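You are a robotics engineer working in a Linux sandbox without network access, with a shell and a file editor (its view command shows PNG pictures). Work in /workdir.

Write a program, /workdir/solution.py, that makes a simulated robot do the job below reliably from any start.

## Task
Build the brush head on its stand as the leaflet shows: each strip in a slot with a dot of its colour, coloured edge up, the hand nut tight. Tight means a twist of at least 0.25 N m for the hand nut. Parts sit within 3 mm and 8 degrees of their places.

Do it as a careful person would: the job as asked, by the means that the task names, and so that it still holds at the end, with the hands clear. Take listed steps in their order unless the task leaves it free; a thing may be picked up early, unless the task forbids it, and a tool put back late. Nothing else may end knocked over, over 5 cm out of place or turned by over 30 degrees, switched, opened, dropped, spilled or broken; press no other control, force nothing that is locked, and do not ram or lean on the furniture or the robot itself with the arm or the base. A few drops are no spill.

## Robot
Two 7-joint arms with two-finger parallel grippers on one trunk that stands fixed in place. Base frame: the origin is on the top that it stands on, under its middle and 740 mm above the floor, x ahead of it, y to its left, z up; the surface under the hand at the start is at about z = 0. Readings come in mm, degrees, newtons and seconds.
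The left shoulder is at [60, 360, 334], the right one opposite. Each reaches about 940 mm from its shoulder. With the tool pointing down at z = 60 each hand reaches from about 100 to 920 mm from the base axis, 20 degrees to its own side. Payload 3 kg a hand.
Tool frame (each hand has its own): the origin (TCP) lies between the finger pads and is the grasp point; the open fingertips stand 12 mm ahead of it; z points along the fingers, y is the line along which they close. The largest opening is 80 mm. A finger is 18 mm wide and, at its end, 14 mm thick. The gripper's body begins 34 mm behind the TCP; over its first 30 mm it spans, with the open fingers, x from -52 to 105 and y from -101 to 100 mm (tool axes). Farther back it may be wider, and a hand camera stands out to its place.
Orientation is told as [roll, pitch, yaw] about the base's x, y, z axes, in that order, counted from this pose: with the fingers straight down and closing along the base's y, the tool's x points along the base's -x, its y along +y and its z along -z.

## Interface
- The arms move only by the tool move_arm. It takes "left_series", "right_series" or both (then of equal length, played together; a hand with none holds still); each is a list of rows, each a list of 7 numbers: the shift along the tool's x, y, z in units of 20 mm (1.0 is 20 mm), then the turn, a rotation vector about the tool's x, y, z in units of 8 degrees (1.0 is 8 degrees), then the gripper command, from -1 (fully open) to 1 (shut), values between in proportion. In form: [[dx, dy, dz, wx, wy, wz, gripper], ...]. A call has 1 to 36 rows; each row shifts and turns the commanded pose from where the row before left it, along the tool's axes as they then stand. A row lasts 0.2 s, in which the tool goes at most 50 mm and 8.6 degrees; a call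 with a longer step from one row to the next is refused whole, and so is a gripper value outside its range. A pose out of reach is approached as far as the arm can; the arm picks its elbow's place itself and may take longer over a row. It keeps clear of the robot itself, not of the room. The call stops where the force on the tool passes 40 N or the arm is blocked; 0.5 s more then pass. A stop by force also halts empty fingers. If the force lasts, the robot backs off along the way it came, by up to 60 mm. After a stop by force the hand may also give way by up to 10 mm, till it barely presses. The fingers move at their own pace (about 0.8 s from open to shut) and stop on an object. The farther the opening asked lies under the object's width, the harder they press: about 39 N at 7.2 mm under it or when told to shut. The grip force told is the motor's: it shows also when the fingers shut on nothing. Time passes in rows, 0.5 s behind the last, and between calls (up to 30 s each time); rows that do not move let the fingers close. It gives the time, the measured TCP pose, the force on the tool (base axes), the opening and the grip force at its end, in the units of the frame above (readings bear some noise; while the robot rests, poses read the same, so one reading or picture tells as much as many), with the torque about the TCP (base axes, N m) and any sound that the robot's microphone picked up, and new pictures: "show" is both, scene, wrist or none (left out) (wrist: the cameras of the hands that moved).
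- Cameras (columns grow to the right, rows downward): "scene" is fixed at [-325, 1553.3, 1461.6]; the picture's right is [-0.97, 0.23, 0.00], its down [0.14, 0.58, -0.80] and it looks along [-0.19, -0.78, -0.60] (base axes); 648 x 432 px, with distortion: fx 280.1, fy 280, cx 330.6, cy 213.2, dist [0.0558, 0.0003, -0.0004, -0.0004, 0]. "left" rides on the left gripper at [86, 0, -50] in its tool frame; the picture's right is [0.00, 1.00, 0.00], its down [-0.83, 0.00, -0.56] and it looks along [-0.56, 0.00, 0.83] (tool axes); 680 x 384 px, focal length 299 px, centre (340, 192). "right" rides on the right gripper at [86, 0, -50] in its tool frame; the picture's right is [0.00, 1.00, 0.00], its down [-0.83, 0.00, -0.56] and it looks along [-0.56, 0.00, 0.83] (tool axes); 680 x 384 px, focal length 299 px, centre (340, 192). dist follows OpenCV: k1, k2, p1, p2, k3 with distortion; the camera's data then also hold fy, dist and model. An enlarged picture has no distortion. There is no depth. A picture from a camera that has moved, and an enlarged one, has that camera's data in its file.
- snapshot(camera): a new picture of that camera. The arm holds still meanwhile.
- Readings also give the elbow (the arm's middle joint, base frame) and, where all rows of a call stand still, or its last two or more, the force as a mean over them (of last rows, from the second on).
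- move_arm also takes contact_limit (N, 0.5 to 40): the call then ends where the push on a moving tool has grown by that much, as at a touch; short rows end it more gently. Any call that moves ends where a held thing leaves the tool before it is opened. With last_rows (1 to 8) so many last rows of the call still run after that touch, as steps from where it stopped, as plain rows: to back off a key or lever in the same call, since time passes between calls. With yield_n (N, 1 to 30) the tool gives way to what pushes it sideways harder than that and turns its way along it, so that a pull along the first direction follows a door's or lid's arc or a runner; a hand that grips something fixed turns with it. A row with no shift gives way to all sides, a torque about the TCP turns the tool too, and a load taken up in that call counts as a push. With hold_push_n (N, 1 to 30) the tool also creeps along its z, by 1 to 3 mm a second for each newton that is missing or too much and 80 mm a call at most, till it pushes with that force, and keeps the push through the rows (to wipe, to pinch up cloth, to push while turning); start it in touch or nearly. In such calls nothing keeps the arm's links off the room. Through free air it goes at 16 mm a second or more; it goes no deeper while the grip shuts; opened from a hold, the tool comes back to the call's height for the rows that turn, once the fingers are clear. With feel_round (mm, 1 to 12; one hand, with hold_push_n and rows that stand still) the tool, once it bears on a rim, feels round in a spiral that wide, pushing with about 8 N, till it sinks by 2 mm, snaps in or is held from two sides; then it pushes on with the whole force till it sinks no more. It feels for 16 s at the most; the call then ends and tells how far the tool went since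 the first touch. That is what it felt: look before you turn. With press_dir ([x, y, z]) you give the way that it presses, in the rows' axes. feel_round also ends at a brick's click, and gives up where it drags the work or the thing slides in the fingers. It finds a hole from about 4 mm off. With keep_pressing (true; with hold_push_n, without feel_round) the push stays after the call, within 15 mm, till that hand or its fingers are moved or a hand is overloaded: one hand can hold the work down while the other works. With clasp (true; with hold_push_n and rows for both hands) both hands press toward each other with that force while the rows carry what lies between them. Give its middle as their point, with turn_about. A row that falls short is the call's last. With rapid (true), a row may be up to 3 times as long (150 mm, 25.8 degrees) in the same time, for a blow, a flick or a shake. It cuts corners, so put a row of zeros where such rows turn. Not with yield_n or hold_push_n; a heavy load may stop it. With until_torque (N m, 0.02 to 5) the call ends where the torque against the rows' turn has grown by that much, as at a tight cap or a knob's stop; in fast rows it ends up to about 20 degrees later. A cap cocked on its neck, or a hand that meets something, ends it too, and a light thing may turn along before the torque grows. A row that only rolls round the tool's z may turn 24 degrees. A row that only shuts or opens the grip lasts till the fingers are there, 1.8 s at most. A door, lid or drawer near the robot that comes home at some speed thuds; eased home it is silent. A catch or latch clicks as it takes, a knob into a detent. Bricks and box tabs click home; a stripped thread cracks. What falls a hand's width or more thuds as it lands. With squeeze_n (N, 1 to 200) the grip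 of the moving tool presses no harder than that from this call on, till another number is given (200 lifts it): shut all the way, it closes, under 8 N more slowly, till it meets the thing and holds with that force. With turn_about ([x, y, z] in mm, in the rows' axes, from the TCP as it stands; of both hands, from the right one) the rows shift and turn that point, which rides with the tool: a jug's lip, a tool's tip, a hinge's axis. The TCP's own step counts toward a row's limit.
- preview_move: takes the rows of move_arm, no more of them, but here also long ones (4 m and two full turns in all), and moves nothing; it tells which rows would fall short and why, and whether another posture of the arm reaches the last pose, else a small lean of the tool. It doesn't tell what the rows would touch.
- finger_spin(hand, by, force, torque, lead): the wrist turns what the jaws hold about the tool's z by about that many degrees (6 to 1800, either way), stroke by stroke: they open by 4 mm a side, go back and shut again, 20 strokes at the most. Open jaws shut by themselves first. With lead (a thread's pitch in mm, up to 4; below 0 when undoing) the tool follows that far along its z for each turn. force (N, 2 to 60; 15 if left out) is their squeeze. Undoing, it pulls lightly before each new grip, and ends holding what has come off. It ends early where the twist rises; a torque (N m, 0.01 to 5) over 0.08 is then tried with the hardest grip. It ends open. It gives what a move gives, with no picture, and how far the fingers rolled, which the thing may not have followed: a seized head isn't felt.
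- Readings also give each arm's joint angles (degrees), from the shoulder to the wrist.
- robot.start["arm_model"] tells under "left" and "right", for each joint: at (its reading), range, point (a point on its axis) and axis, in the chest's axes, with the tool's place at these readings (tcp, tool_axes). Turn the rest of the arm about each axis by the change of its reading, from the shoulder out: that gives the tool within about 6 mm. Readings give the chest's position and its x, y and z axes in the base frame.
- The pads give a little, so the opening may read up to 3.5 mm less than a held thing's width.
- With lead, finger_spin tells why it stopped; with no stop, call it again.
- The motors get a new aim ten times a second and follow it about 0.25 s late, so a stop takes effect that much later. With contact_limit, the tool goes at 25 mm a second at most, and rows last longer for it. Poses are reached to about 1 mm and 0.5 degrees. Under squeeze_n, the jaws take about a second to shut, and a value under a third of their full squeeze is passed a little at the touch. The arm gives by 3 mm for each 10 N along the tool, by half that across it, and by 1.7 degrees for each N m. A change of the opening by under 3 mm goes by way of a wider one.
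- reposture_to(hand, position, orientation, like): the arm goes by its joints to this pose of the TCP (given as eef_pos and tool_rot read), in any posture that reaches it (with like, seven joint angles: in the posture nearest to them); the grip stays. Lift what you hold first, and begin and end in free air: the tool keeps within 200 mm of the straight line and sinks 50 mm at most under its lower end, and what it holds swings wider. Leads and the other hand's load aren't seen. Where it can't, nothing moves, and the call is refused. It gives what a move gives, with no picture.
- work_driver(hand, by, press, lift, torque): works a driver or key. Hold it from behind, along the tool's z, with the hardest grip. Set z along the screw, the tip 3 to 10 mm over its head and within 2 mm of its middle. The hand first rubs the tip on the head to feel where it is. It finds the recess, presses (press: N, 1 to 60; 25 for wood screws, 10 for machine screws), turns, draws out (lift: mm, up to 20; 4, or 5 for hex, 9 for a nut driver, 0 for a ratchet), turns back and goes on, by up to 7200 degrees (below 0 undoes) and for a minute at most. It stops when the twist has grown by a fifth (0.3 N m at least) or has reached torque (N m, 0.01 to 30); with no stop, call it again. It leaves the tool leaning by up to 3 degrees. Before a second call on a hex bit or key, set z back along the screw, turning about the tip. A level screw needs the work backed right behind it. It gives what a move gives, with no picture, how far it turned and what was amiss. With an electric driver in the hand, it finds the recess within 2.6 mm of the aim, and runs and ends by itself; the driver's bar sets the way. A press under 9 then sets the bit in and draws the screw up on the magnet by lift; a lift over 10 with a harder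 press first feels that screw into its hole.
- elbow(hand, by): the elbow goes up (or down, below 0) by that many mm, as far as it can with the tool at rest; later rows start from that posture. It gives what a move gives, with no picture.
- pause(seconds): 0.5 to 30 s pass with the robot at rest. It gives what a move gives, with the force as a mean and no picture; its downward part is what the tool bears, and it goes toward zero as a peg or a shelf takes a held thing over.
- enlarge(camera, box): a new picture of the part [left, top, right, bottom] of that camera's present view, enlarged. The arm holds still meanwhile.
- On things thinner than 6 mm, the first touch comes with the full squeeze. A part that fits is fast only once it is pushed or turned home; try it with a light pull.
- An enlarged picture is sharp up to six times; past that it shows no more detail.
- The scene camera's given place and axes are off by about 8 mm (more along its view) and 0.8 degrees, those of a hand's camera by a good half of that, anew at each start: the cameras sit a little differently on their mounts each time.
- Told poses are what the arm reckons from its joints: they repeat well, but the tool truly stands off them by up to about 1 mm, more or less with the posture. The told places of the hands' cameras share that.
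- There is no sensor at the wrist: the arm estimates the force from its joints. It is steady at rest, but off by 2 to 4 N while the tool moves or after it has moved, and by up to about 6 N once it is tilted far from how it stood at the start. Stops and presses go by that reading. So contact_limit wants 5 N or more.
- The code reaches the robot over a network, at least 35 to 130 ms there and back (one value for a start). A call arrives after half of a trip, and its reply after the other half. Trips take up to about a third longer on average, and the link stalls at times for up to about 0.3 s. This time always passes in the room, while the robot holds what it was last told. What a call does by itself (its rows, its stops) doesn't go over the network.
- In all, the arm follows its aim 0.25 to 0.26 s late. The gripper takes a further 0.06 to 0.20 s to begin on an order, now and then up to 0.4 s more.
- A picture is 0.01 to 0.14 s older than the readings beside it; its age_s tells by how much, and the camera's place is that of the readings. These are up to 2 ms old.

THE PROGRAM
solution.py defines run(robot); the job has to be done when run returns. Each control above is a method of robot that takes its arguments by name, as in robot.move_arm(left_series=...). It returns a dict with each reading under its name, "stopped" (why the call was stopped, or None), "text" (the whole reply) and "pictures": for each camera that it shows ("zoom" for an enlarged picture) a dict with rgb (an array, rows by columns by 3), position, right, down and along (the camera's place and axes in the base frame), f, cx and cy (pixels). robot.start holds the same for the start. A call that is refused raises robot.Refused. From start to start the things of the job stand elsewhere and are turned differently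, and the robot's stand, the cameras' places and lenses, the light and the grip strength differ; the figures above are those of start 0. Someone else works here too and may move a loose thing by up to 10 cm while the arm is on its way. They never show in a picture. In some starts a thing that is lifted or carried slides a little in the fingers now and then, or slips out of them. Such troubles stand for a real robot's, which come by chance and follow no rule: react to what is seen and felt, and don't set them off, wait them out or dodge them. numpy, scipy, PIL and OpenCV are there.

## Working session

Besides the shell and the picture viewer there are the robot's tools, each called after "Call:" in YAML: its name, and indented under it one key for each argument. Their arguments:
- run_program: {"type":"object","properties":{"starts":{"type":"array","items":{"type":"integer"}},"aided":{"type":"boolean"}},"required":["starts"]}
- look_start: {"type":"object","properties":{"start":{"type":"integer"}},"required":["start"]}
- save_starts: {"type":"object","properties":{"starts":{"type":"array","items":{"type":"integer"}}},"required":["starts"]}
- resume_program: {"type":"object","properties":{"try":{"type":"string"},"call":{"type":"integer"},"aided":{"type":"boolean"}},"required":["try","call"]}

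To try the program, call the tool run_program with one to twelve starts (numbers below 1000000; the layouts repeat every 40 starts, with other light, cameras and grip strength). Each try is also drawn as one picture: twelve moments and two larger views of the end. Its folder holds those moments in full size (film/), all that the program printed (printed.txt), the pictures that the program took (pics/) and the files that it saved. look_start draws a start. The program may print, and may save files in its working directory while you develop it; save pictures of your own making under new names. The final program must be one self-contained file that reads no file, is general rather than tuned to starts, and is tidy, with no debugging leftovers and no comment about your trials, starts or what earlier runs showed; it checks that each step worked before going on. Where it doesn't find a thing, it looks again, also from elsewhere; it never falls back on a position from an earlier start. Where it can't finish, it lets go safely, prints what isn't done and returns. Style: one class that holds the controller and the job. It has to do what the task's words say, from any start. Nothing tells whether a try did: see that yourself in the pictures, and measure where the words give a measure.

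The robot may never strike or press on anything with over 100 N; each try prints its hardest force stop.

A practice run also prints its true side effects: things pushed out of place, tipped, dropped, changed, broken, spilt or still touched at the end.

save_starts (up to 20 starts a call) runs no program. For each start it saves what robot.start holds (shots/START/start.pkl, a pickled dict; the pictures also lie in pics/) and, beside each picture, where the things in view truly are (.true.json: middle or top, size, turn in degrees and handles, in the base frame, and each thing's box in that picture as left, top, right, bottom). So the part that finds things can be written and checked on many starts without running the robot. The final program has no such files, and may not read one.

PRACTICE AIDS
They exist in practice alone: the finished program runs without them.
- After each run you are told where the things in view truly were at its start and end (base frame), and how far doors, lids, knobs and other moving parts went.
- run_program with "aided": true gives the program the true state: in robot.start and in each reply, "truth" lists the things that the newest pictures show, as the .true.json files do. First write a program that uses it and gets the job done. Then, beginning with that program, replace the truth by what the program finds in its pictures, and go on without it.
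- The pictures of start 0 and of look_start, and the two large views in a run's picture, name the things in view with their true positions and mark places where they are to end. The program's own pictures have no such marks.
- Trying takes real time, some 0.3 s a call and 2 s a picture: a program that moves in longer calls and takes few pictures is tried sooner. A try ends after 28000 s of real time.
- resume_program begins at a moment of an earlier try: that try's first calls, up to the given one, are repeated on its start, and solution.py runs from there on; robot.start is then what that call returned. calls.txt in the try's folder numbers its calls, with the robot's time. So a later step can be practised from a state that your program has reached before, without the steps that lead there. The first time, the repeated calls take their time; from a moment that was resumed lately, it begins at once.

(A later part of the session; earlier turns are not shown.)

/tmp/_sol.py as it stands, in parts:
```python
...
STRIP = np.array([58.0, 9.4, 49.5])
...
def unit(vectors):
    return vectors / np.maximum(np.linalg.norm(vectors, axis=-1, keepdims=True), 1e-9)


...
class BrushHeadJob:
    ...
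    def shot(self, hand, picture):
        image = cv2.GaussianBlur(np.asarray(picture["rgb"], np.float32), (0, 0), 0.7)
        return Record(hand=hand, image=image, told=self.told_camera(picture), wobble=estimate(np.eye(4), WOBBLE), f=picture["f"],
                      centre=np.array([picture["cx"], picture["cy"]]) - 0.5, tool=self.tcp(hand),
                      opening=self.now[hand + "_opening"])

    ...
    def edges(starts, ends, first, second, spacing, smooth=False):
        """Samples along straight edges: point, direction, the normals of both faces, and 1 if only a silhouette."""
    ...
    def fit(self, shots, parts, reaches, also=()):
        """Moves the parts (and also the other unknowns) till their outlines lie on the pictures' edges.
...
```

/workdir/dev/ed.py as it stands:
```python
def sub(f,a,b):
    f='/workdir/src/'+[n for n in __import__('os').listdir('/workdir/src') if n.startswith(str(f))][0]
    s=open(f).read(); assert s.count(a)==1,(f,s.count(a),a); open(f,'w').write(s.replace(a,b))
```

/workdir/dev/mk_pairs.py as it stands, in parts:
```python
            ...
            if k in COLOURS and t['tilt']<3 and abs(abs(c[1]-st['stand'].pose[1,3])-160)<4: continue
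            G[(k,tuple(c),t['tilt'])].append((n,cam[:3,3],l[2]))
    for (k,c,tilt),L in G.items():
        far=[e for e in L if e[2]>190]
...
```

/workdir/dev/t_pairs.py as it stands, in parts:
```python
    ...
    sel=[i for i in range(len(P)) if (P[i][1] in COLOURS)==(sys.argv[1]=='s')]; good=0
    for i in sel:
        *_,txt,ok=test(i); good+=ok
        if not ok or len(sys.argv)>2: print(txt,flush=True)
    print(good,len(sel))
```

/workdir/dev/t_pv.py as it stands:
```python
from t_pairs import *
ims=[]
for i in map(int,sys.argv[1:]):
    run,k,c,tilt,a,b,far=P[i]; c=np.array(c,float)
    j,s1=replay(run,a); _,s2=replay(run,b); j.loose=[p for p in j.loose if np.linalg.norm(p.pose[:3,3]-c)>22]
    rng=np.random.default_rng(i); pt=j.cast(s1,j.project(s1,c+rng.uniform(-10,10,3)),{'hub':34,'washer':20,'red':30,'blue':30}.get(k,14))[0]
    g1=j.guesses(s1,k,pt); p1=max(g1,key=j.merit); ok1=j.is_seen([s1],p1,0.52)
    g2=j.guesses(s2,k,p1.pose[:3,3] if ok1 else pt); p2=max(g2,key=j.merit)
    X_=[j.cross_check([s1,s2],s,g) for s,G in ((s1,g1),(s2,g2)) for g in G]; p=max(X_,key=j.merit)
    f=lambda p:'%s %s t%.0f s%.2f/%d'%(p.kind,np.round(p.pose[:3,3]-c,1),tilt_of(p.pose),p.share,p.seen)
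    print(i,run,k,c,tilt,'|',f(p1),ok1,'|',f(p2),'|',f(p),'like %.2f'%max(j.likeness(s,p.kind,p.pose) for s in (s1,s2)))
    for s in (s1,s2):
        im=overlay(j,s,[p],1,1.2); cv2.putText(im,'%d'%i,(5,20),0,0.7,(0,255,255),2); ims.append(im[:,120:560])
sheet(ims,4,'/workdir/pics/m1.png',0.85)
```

View /workdir/pics/m1.png

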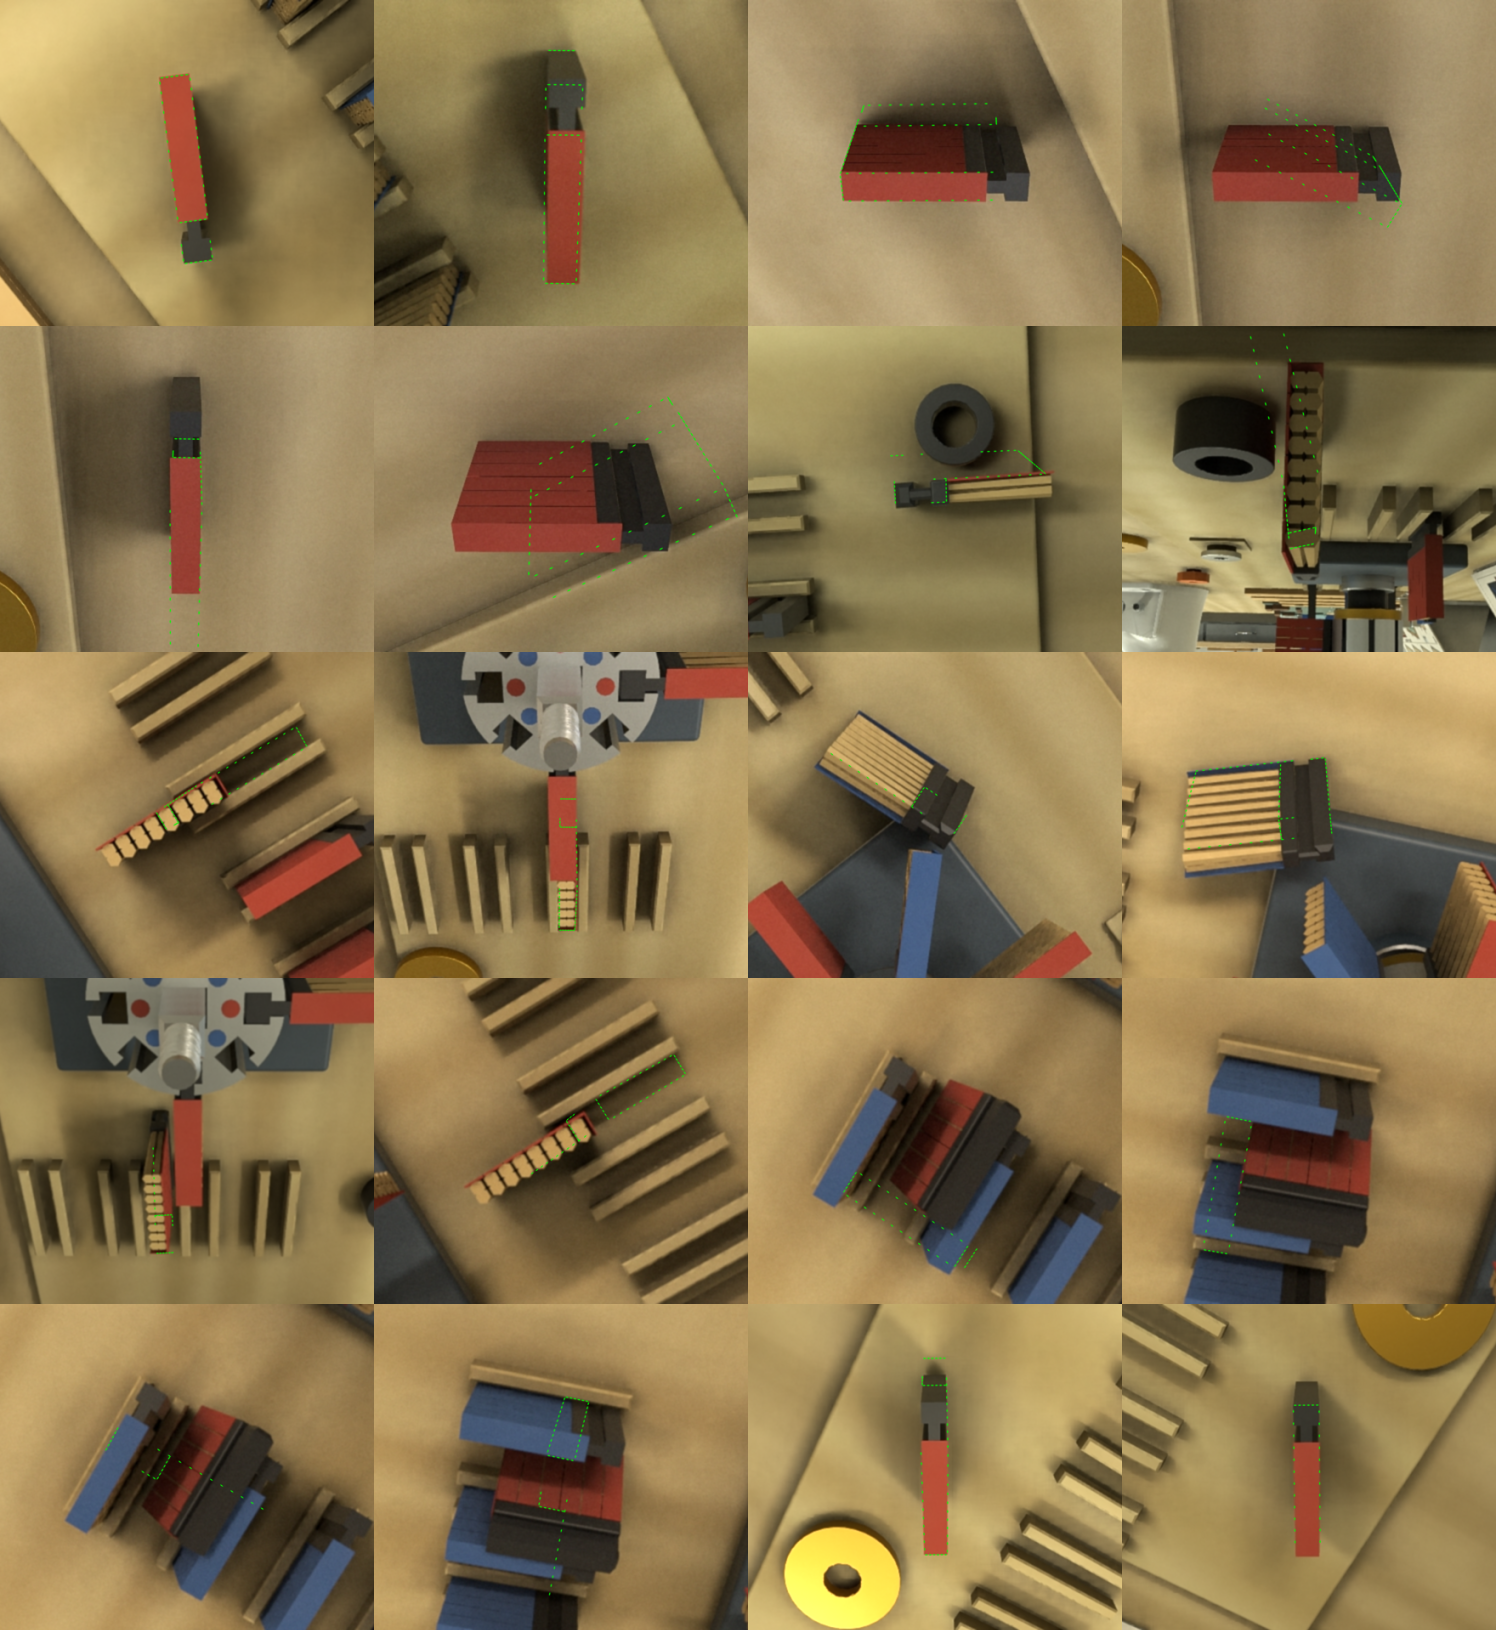

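```bash
cd /workdir/dev && python3 - <<'E'
from ed import sub
sub(40,'''        top, rows = STRIP[2] / 2, []
        for side, lower_end''','''        top, bristle, slope = STRIP[2] / 2, 4.4 * Y - 20.6 * Z, unit(Y / 2 - Z)
        rows = [self.edges(bristle - 9 * X, bristle + 27.7 * X, slope, slope, 4)]
        for side, lower_end''')
sub(40,'''(-29, 0.45 - top, -Z, -X), (-9.6, -top, -Z, -Z)):''','''(-29, 0.45 - top, -Z, -X), (-9.6, -top, -Z, -Z), (28.3, 0.5 - top, X - Z, X - Z)):''')
sub(50,'''        other = next(other for other in reversed(shots) if other is not shot)
''','''        other, wobbles = next(other for other in reversed(shots) if other is not shot), [one.wobble for one in shots]
        for wobble in wobbles:
            wobble.pose = wobble.prior
''')
sub(50,'''            self.fit(shots, [part], reaches)
        return part''','''            self.fit(shots, [part], reaches, wobbles)
        return part''')
sub(50,'''            self.fit(shots, [flat], (2, 1.2, 0.7))''','''            self.fit(shots, [flat], (2, 1.2, 0.7), [shot.wobble for shot in shots if len(shots) > 1])''')
E
sed -i "s/G\[(k,tuple(c),t\['tilt'\])\]/G[(k,tuple(c),t['tilt'],t.get('yaw'))]/; s/for (k,c,tilt),L in G.items/for (k,c,tilt,_),L in G.items/" mk_pairs.py && python3 mk_pairs.py 020 022 >/dev/null && python3 - <<'E'
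import re
s=open('t_pairs.py').read()
s=s.replace("    for i in sel:","    if len(sys.argv)>2: sel=sel[int(sys.argv[2])::2]\n    for i in sel:").replace("if not ok or len(sys.argv)>2","if not ok")
open('t_pairs.py','w').write(s)
E
export OMP_NUM_THREADS=1 OPENBLAS_NUM_THREADS=1; (timeout 560 python3 t_pairs.py s 0 > /tmp/p0.txt &) ; timeout 560 python3 t_pairs.py s 1 > /tmp/p1.txt; sleep 12; cat /tmp/p0.txt /tmp/p1.txt
```

```text
83 022_start1 red t90 79 92 NONE
136 022_start18 red t90 76 79 NONE
171 022_start35 red t90 140 176 NONE
175 022_start35 red t90 159 161 NONE
177 022_start35 red t90 182 183 NONE
181 022_start35 red t90 212 213 NONE
189 022_start38 red t90 81 82 NONE
191 022_start38 red t90 102 115 NONE
193 022_start38 red t90 120 123 red err [ 5.5  4.6 -5. ] dt 31 s0.62/190 3.1s
197 022_start38 red t90 179 182 red err [1.5 2.1 3. ] dt 0 s0.80/162 3.2s
205 022_start39 red t10 67 69 NONE
43 54
82 022_start1 red t180 48 76 NONE
101 022_start10 red t90 65 66 NONE
122 022_start15 blue t9 133 134 blue err [ 0.1 -2.3 -0.2] dt 0 s0.84/166 3.3s
139 022_start18 red t90 94 120 NONE
155 022_start23 blue t90 331 377 NONE
163 022_start23 blue t0 499 500 blue err [-2.3  0.2 -0.4] dt 0 s1.00/138 3.5s
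180 022_start35 red t90 202 203 NONE
182 022_start35 red t92 222 229 NONE
208 022_start39 red t90 97 131 NONE
242 022_start7 blue t90 104 109 NONE
44 54
```

```bash
cd /workdir/dev && python3 t_pv.py 83 171 175 177 181 189 191 193 155 208 242 82
```

```text
83 022_start1 red [ 253. -145.   41.] 90 | red [ -8.8  -1.7 -16.2] t96 s0.74/36 False | red [ 0.2 -0.2 -1.9] t91 s0.88/71 | red [  8.3  -0.  -28. ] t92 s0.74/107 like 0.88
171 022_start35 red [276. 230.  17.] 90 | red [ 0.8 -0.7  6.1] t73 s0.75/66 True | red [30.5  6.8  0.8] t89 s0.62/40 | red [-0.5 -0.   1.6] t67 s0.56/156 like 0.46
175 022_start35 red [ 225. -121.   17.] 90 | red [-0.5 -1.  11.3] t95 s0.72/78 True | red [ 1.8  1.9 -5.8] t91 s0.78/90 | red [ 2.8  1.5 -5.9] t90 s0.68/156 like 1.00
177 022_start35 red [258. 218.  17.] 90 | red [-0.3  0.7 -1.2] t71 s0.81/90 False | red [-0.8  1.7 -5.9] t92 s0.89/66 | red [ 1.2  1.1 -3.6] t89 s0.77/132 like 1.00
181 022_start35 red [230. 204.  17.] 90 | red [-0.5 -0.6 -4.6] t103 s0.88/77 True | red [39.6  7.1 38.5] t145 s0.70/47 | red [  0.2  -0.5 -13.1] t96 s0.55/150 like 0.99
189 022_start38 red [360. 307.  41.] 90 | red [  1.2 -31.6   3. ] t148 s0.74/71 True | red [  9.4  -4.2 -12.2] t87 s0.80/108 | red [ 7.4 -3.5 -9.6] t87 s0.65/144 like 0.86
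191 022_start38 red [451. 305.  41.] 90 | red [ -0.5 -16.7  10.5] t156 s0.71/71 True | red [ -0.9 -20.2  -5.9] t90 s0.75/79 | red [  1.3  -9.6 -19.8] t169 s0.74/85 like 1.00
193 022_start38 red [ 290. -268.   23.] 90 | red [18.2 11.3 19.6] t109 s0.42/65 False | red [ 1.4  0.7 -1.9] t90 s0.92/83 | red [ 5.5  4.6 -5. ] t121 s0.62/190 like 0.93
155 022_start23 blue [318. 289.  41.] 90 | blue [-4.6 -6.6 -9.6] t94 s0.82/82 True | blue [ -1.3 -36.    3.1] t152 s0.74/71 | blue [-2.5 -3.7 -2.3] t94 s0.71/119 like 1.00
208 022_start39 red [251. 734.  41.] 90 | red [-7.7 -4.8 -2.8] t108 s0.71/48 False | red [-0.2  0.8 -1.5] t90 s0.81/81 | red [-0.5  0.5 -5.4] t91 s0.83/117 like 0.96
242 022_start7 blue [379. 339.  41.] 90 | blue [-4.   2.1 -8.3] t78 s0.79/36 False | blue [0.1 0.5 0.8] t87 s0.61/98 | blue [ 3.7 -2.6 -6.1] t93 s0.62/147 like 0.51
82 022_start1 red [317. 357.  37.] 180 | red [-7.  -1.5 -1.9] t163 s0.59/74 False | red [ 0.5 43.9 30.8] t26 s0.51/48 | red [-6.3 -2.7 -3. ] t16 s0.52/143 like 0.01
```

View /workdir/pics/m1.png

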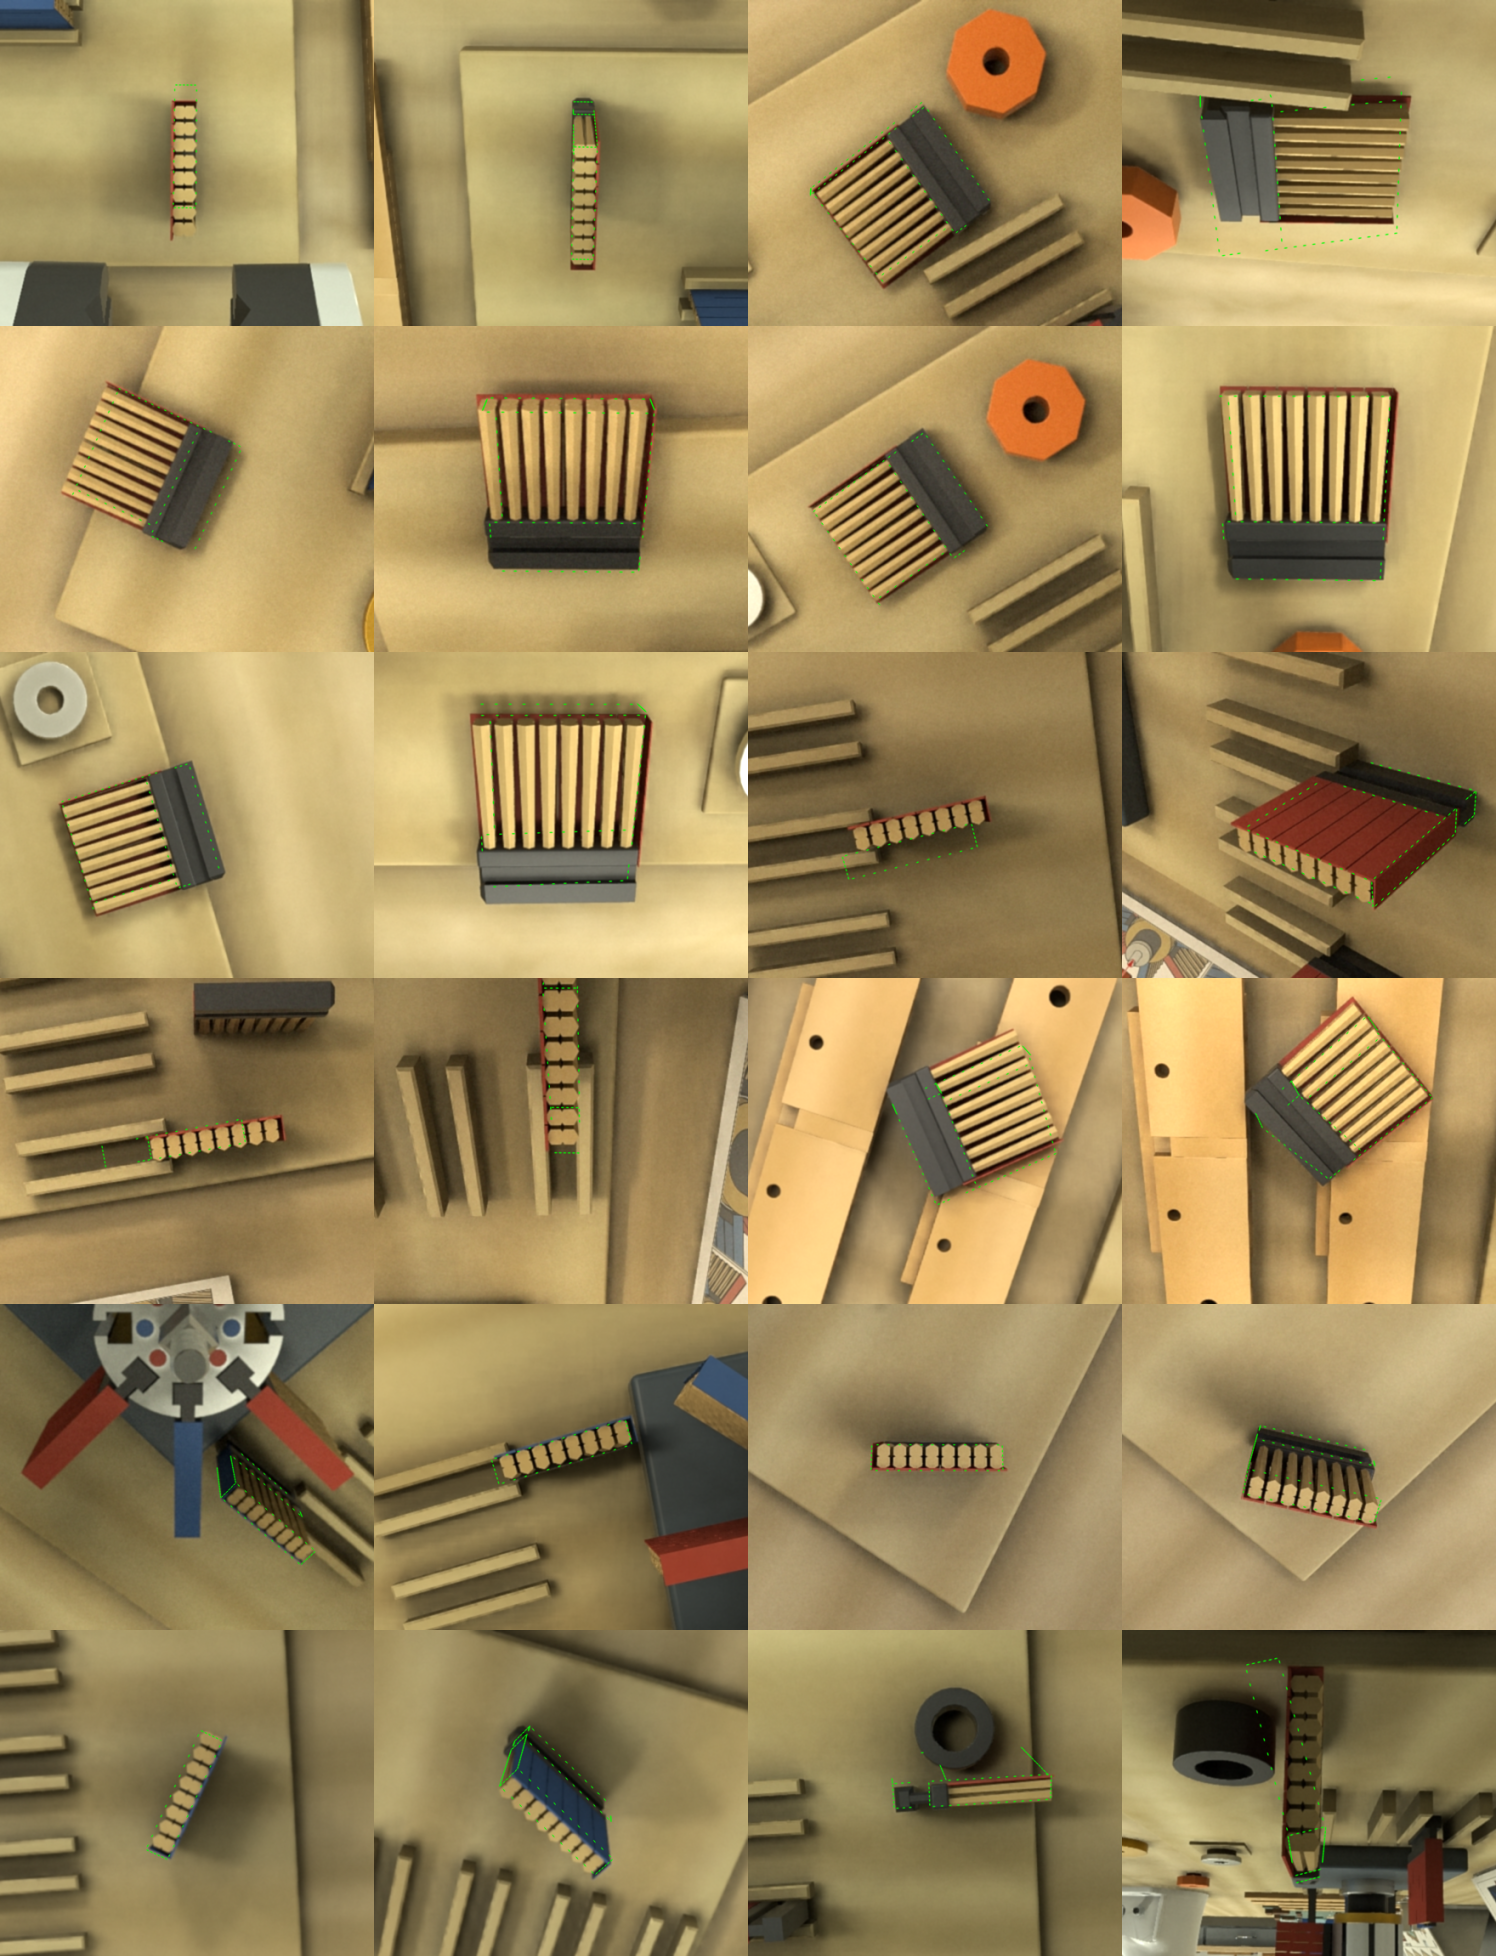

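```bash
cd /workdir; ls; wc -l src/*; cat dev/build.sh; cat dev/hook.py
```

```text
dev
pics
runs
shots
solution.py
src
start0
tab.py
tab2.py
   115 src/10_head.py
   413 src/20_motion.py
    91 src/30_camera.py
   207 src/40_fit.py
   416 src/50_find.py
   430 src/60_grasp.py
   273 src/70_job.py
  1945 total
#!/bin/bash
# usage: dev/build.sh [dev [extra.py]]
cd /workdir
python3 - "$@" <<'PY'
import glob,sys
src='\n\n'.join(open(f).read().rstrip('\n') for f in sorted(glob.glob('src/*.py')))+'\n'
if len(sys.argv)>1:
    src+='\n\n'+open('dev/hook.py').read()
    for f in sys.argv[2:]: src+='\n\n'+open(f).read()
open('solution.py','w').write(src)
compile(src,'solution.py','exec')
PY
import time as _time, traceback as _tb, pickle as _pk, builtins as _bi
np.set_printoptions(precision=1, suppress=True, linewidth=200)
_K = {'end flange': 'flange', 'hand nut': 'nut', 'slotted hub': 'hub', 'spacer ring': 'ring', 'thick washer': 'washer',
      'red brush strip': 'red', 'blue brush strip': 'blue', 'dressing stand': 'stand'}
def _vec(p): return np.array([*p[:3, 3], *Rotation.from_matrix(p[:3, :3]).as_rotvec(degrees=True)])
def _fmt(v):
    if isinstance(v, Record):
        if hasattr(v, 'kind'): return '<%s %s t%.0f y%.0f s%.2f/%d>' % (v.kind, v.pose[:3, 3], tilt_of(v.pose), yaw_of(v.pose), v.share, v.seen)
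        if hasattr(v, 'path'): return '<way %s c%.0f %s lean%.0f yaw%.0f>' % (v.hand, v.cost, v.path[-1][:3, 3], 180 - tilt_of(v.path[-1]), yaw_of(v.path[-1] @ DOWN))
        if hasattr(v, 'image'): return '<shot %s>' % getattr(v, 'n', '')
        return '<rec>'
    if isinstance(v, np.ndarray): return str(v[:3, 3]) if v.shape == (4, 4) else str(v) if v.size < 8 else '<arr>'
    if isinstance(v, (list, tuple)): return '[%d: %s]' % (len(v), _fmt(v[0])) if len(v) > 3 else '(' + ','.join(map(_fmt, v)) + ')'
    if isinstance(v, float): return '%.2f' % v
    return str(v)
class DevJob(BrushHeadJob):
    def __init__(s, robot):
        s.log = open('log.txt', 'w'); s.depth = 0; s.truth = {}; s.nshot = 0; s.ncall = 0; s.last_truth = []
        class P:
            Refused = robot.Refused; start = robot.start
            def __getattr__(_, n):
                def f(**k):
                    s.ncall += 1
                    try: o = getattr(robot, n)(**k)
                    except robot.Refused as e: s.say('REFUSED', n, str(e)[:200]); raise
                    if o.get('truth'): s.last_truth = o['truth']
                    if n == 'preview_move':
                        if 'fall short' in o['text']: s.say('preview', o['text'][:200].replace('\n', ' '))
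                    else:
                        snd = [l for l in o['text'].split('\n') if 'sound' in l or 'heard' in l]
                        if o.get('stopped') or snd:
                            h = k.get('hand') or ('left' if 'left_series' in k else 'right')
                            s.say('  !', n, o.get('stopped'), snd, o[h + '_eef_pos'], o[h + '_force'], o[h + '_opening'])
                    return o
                return f
        super().__init__(P())
    def say(s, *a): _bi.print('%6.1f %4d' % (s.now['t'], s.ncall), ' ' * s.depth, *a, file=s.log, flush=True)
    def shot(s, hand, picture):
        r = super().shot(hand, picture); s.nshot += 1; r.n = s.nshot; r.truth = s.last_truth
        d = dict(vars(r)); d['image'] = np.asarray(picture['rgb'], np.uint8)
        d['state'] = dict(lens=s.lens, stand=s.stand, board=s.board, leaflet=s.leaflet, loose=s.loose, built=s.built, held=s.held, wood=s.wood,
                          parked=s.parked, builders=s.builders, now={k: v for k, v in s.now.items() if k not in ('pictures', 'arm_model', 'truth')})
        _pk.dump(d, open('s%03d.pkl' % r.n, 'wb'))
        return r
    def fit(s, shots, parts, reaches, also=()):
        super().fit(shots, parts, reaches, also)
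        if len(shots) <= 2 and len(parts) == 1:
            p = parts[0]; near = [t for t in shots[0].truth if _K.get(t['name']) == p.kind]
            c = p.pose[:3, 3] + (73 * Z if p.kind == 'stand' else 0)
            t = min(near, key=lambda t: np.linalg.norm(c - t['centre'])) if near else None
            s.say('fit', [x.n for x in shots], _fmt(p), 'd', _vec(inv(p.prior) @ p.pose), '' if t is None else 'err %s t%s' % (c - t['centre'], t.get('tilt')))
            s.fits.append(([x.n for x in shots], p.kind, p.pose.copy(), p.share))
    fits = []
def _traced(name):
    inner = getattr(DevJob, name)
    def f(s, *a, **k):
        t0 = _time.process_time(); quiet = name in _QUIET
        if not quiet: s.say('>', name, *map(_fmt, a))
        s.depth += 1
        try: r = inner(s, *a, **k)
        finally: s.depth -= 1
        extra = ''
        if name == 'look_in_hand' and s.held is not None: extra = _vec(DOWN @ s.held.in_hand)
        if name in ('holds', 'set_jaws'): extra = (s.now['left_opening'], s.now['right_opening'])
        if name == 'move': extra = (s.now[a[0] + '_eef_pos'], s.now[a[0] + '_force'])
        if name in ('holds', 'in_reach') and r or name == 'move' and r and not k: return r
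        s.say('=' if quiet else '<', name, *(map(_fmt, a) if quiet else ()), '->', _fmt(r), extra, '(%.1fs)' % (_time.process_time() - t0))
        return r
    setattr(DevJob, name, f)
_QUIET = 'plan_drag choose_set_down plan_fetch plan_shift plan_mount plan_set_down go_look spot_kit spot_leaflet holds move enter stays_in_reach is_seen swing'.split()
for _n in _QUIET + ('find_kit calibrate survey clear_the_way do_step examine search pick look_again look_in_hand mount_held lower_onto '
                    'drag leave_on_stand check_seat find_on_stand set_down shift_part look_at_stand look_at_hub spin withdraw').split() + globals().get('_MORE', []):
    if hasattr(DevJob, _n): _traced(_n)
def run(robot):
    job = DevJob(robot)
    _pk.dump({k: v for k, v in robot.start.items()}, open('start.pkl', 'wb'))
    try: job.run()
    except Exception: job.say(_tb.format_exc()); print(_tb.format_exc()[-600:])
    _pk.dump(job.fits, open('fits.pkl', 'wb'))
    print('t=%.0f calls=%d shots=%d cpu=%.0f' % (job.now['t'], job.ncall, job.nshot, _time.process_time()))
```

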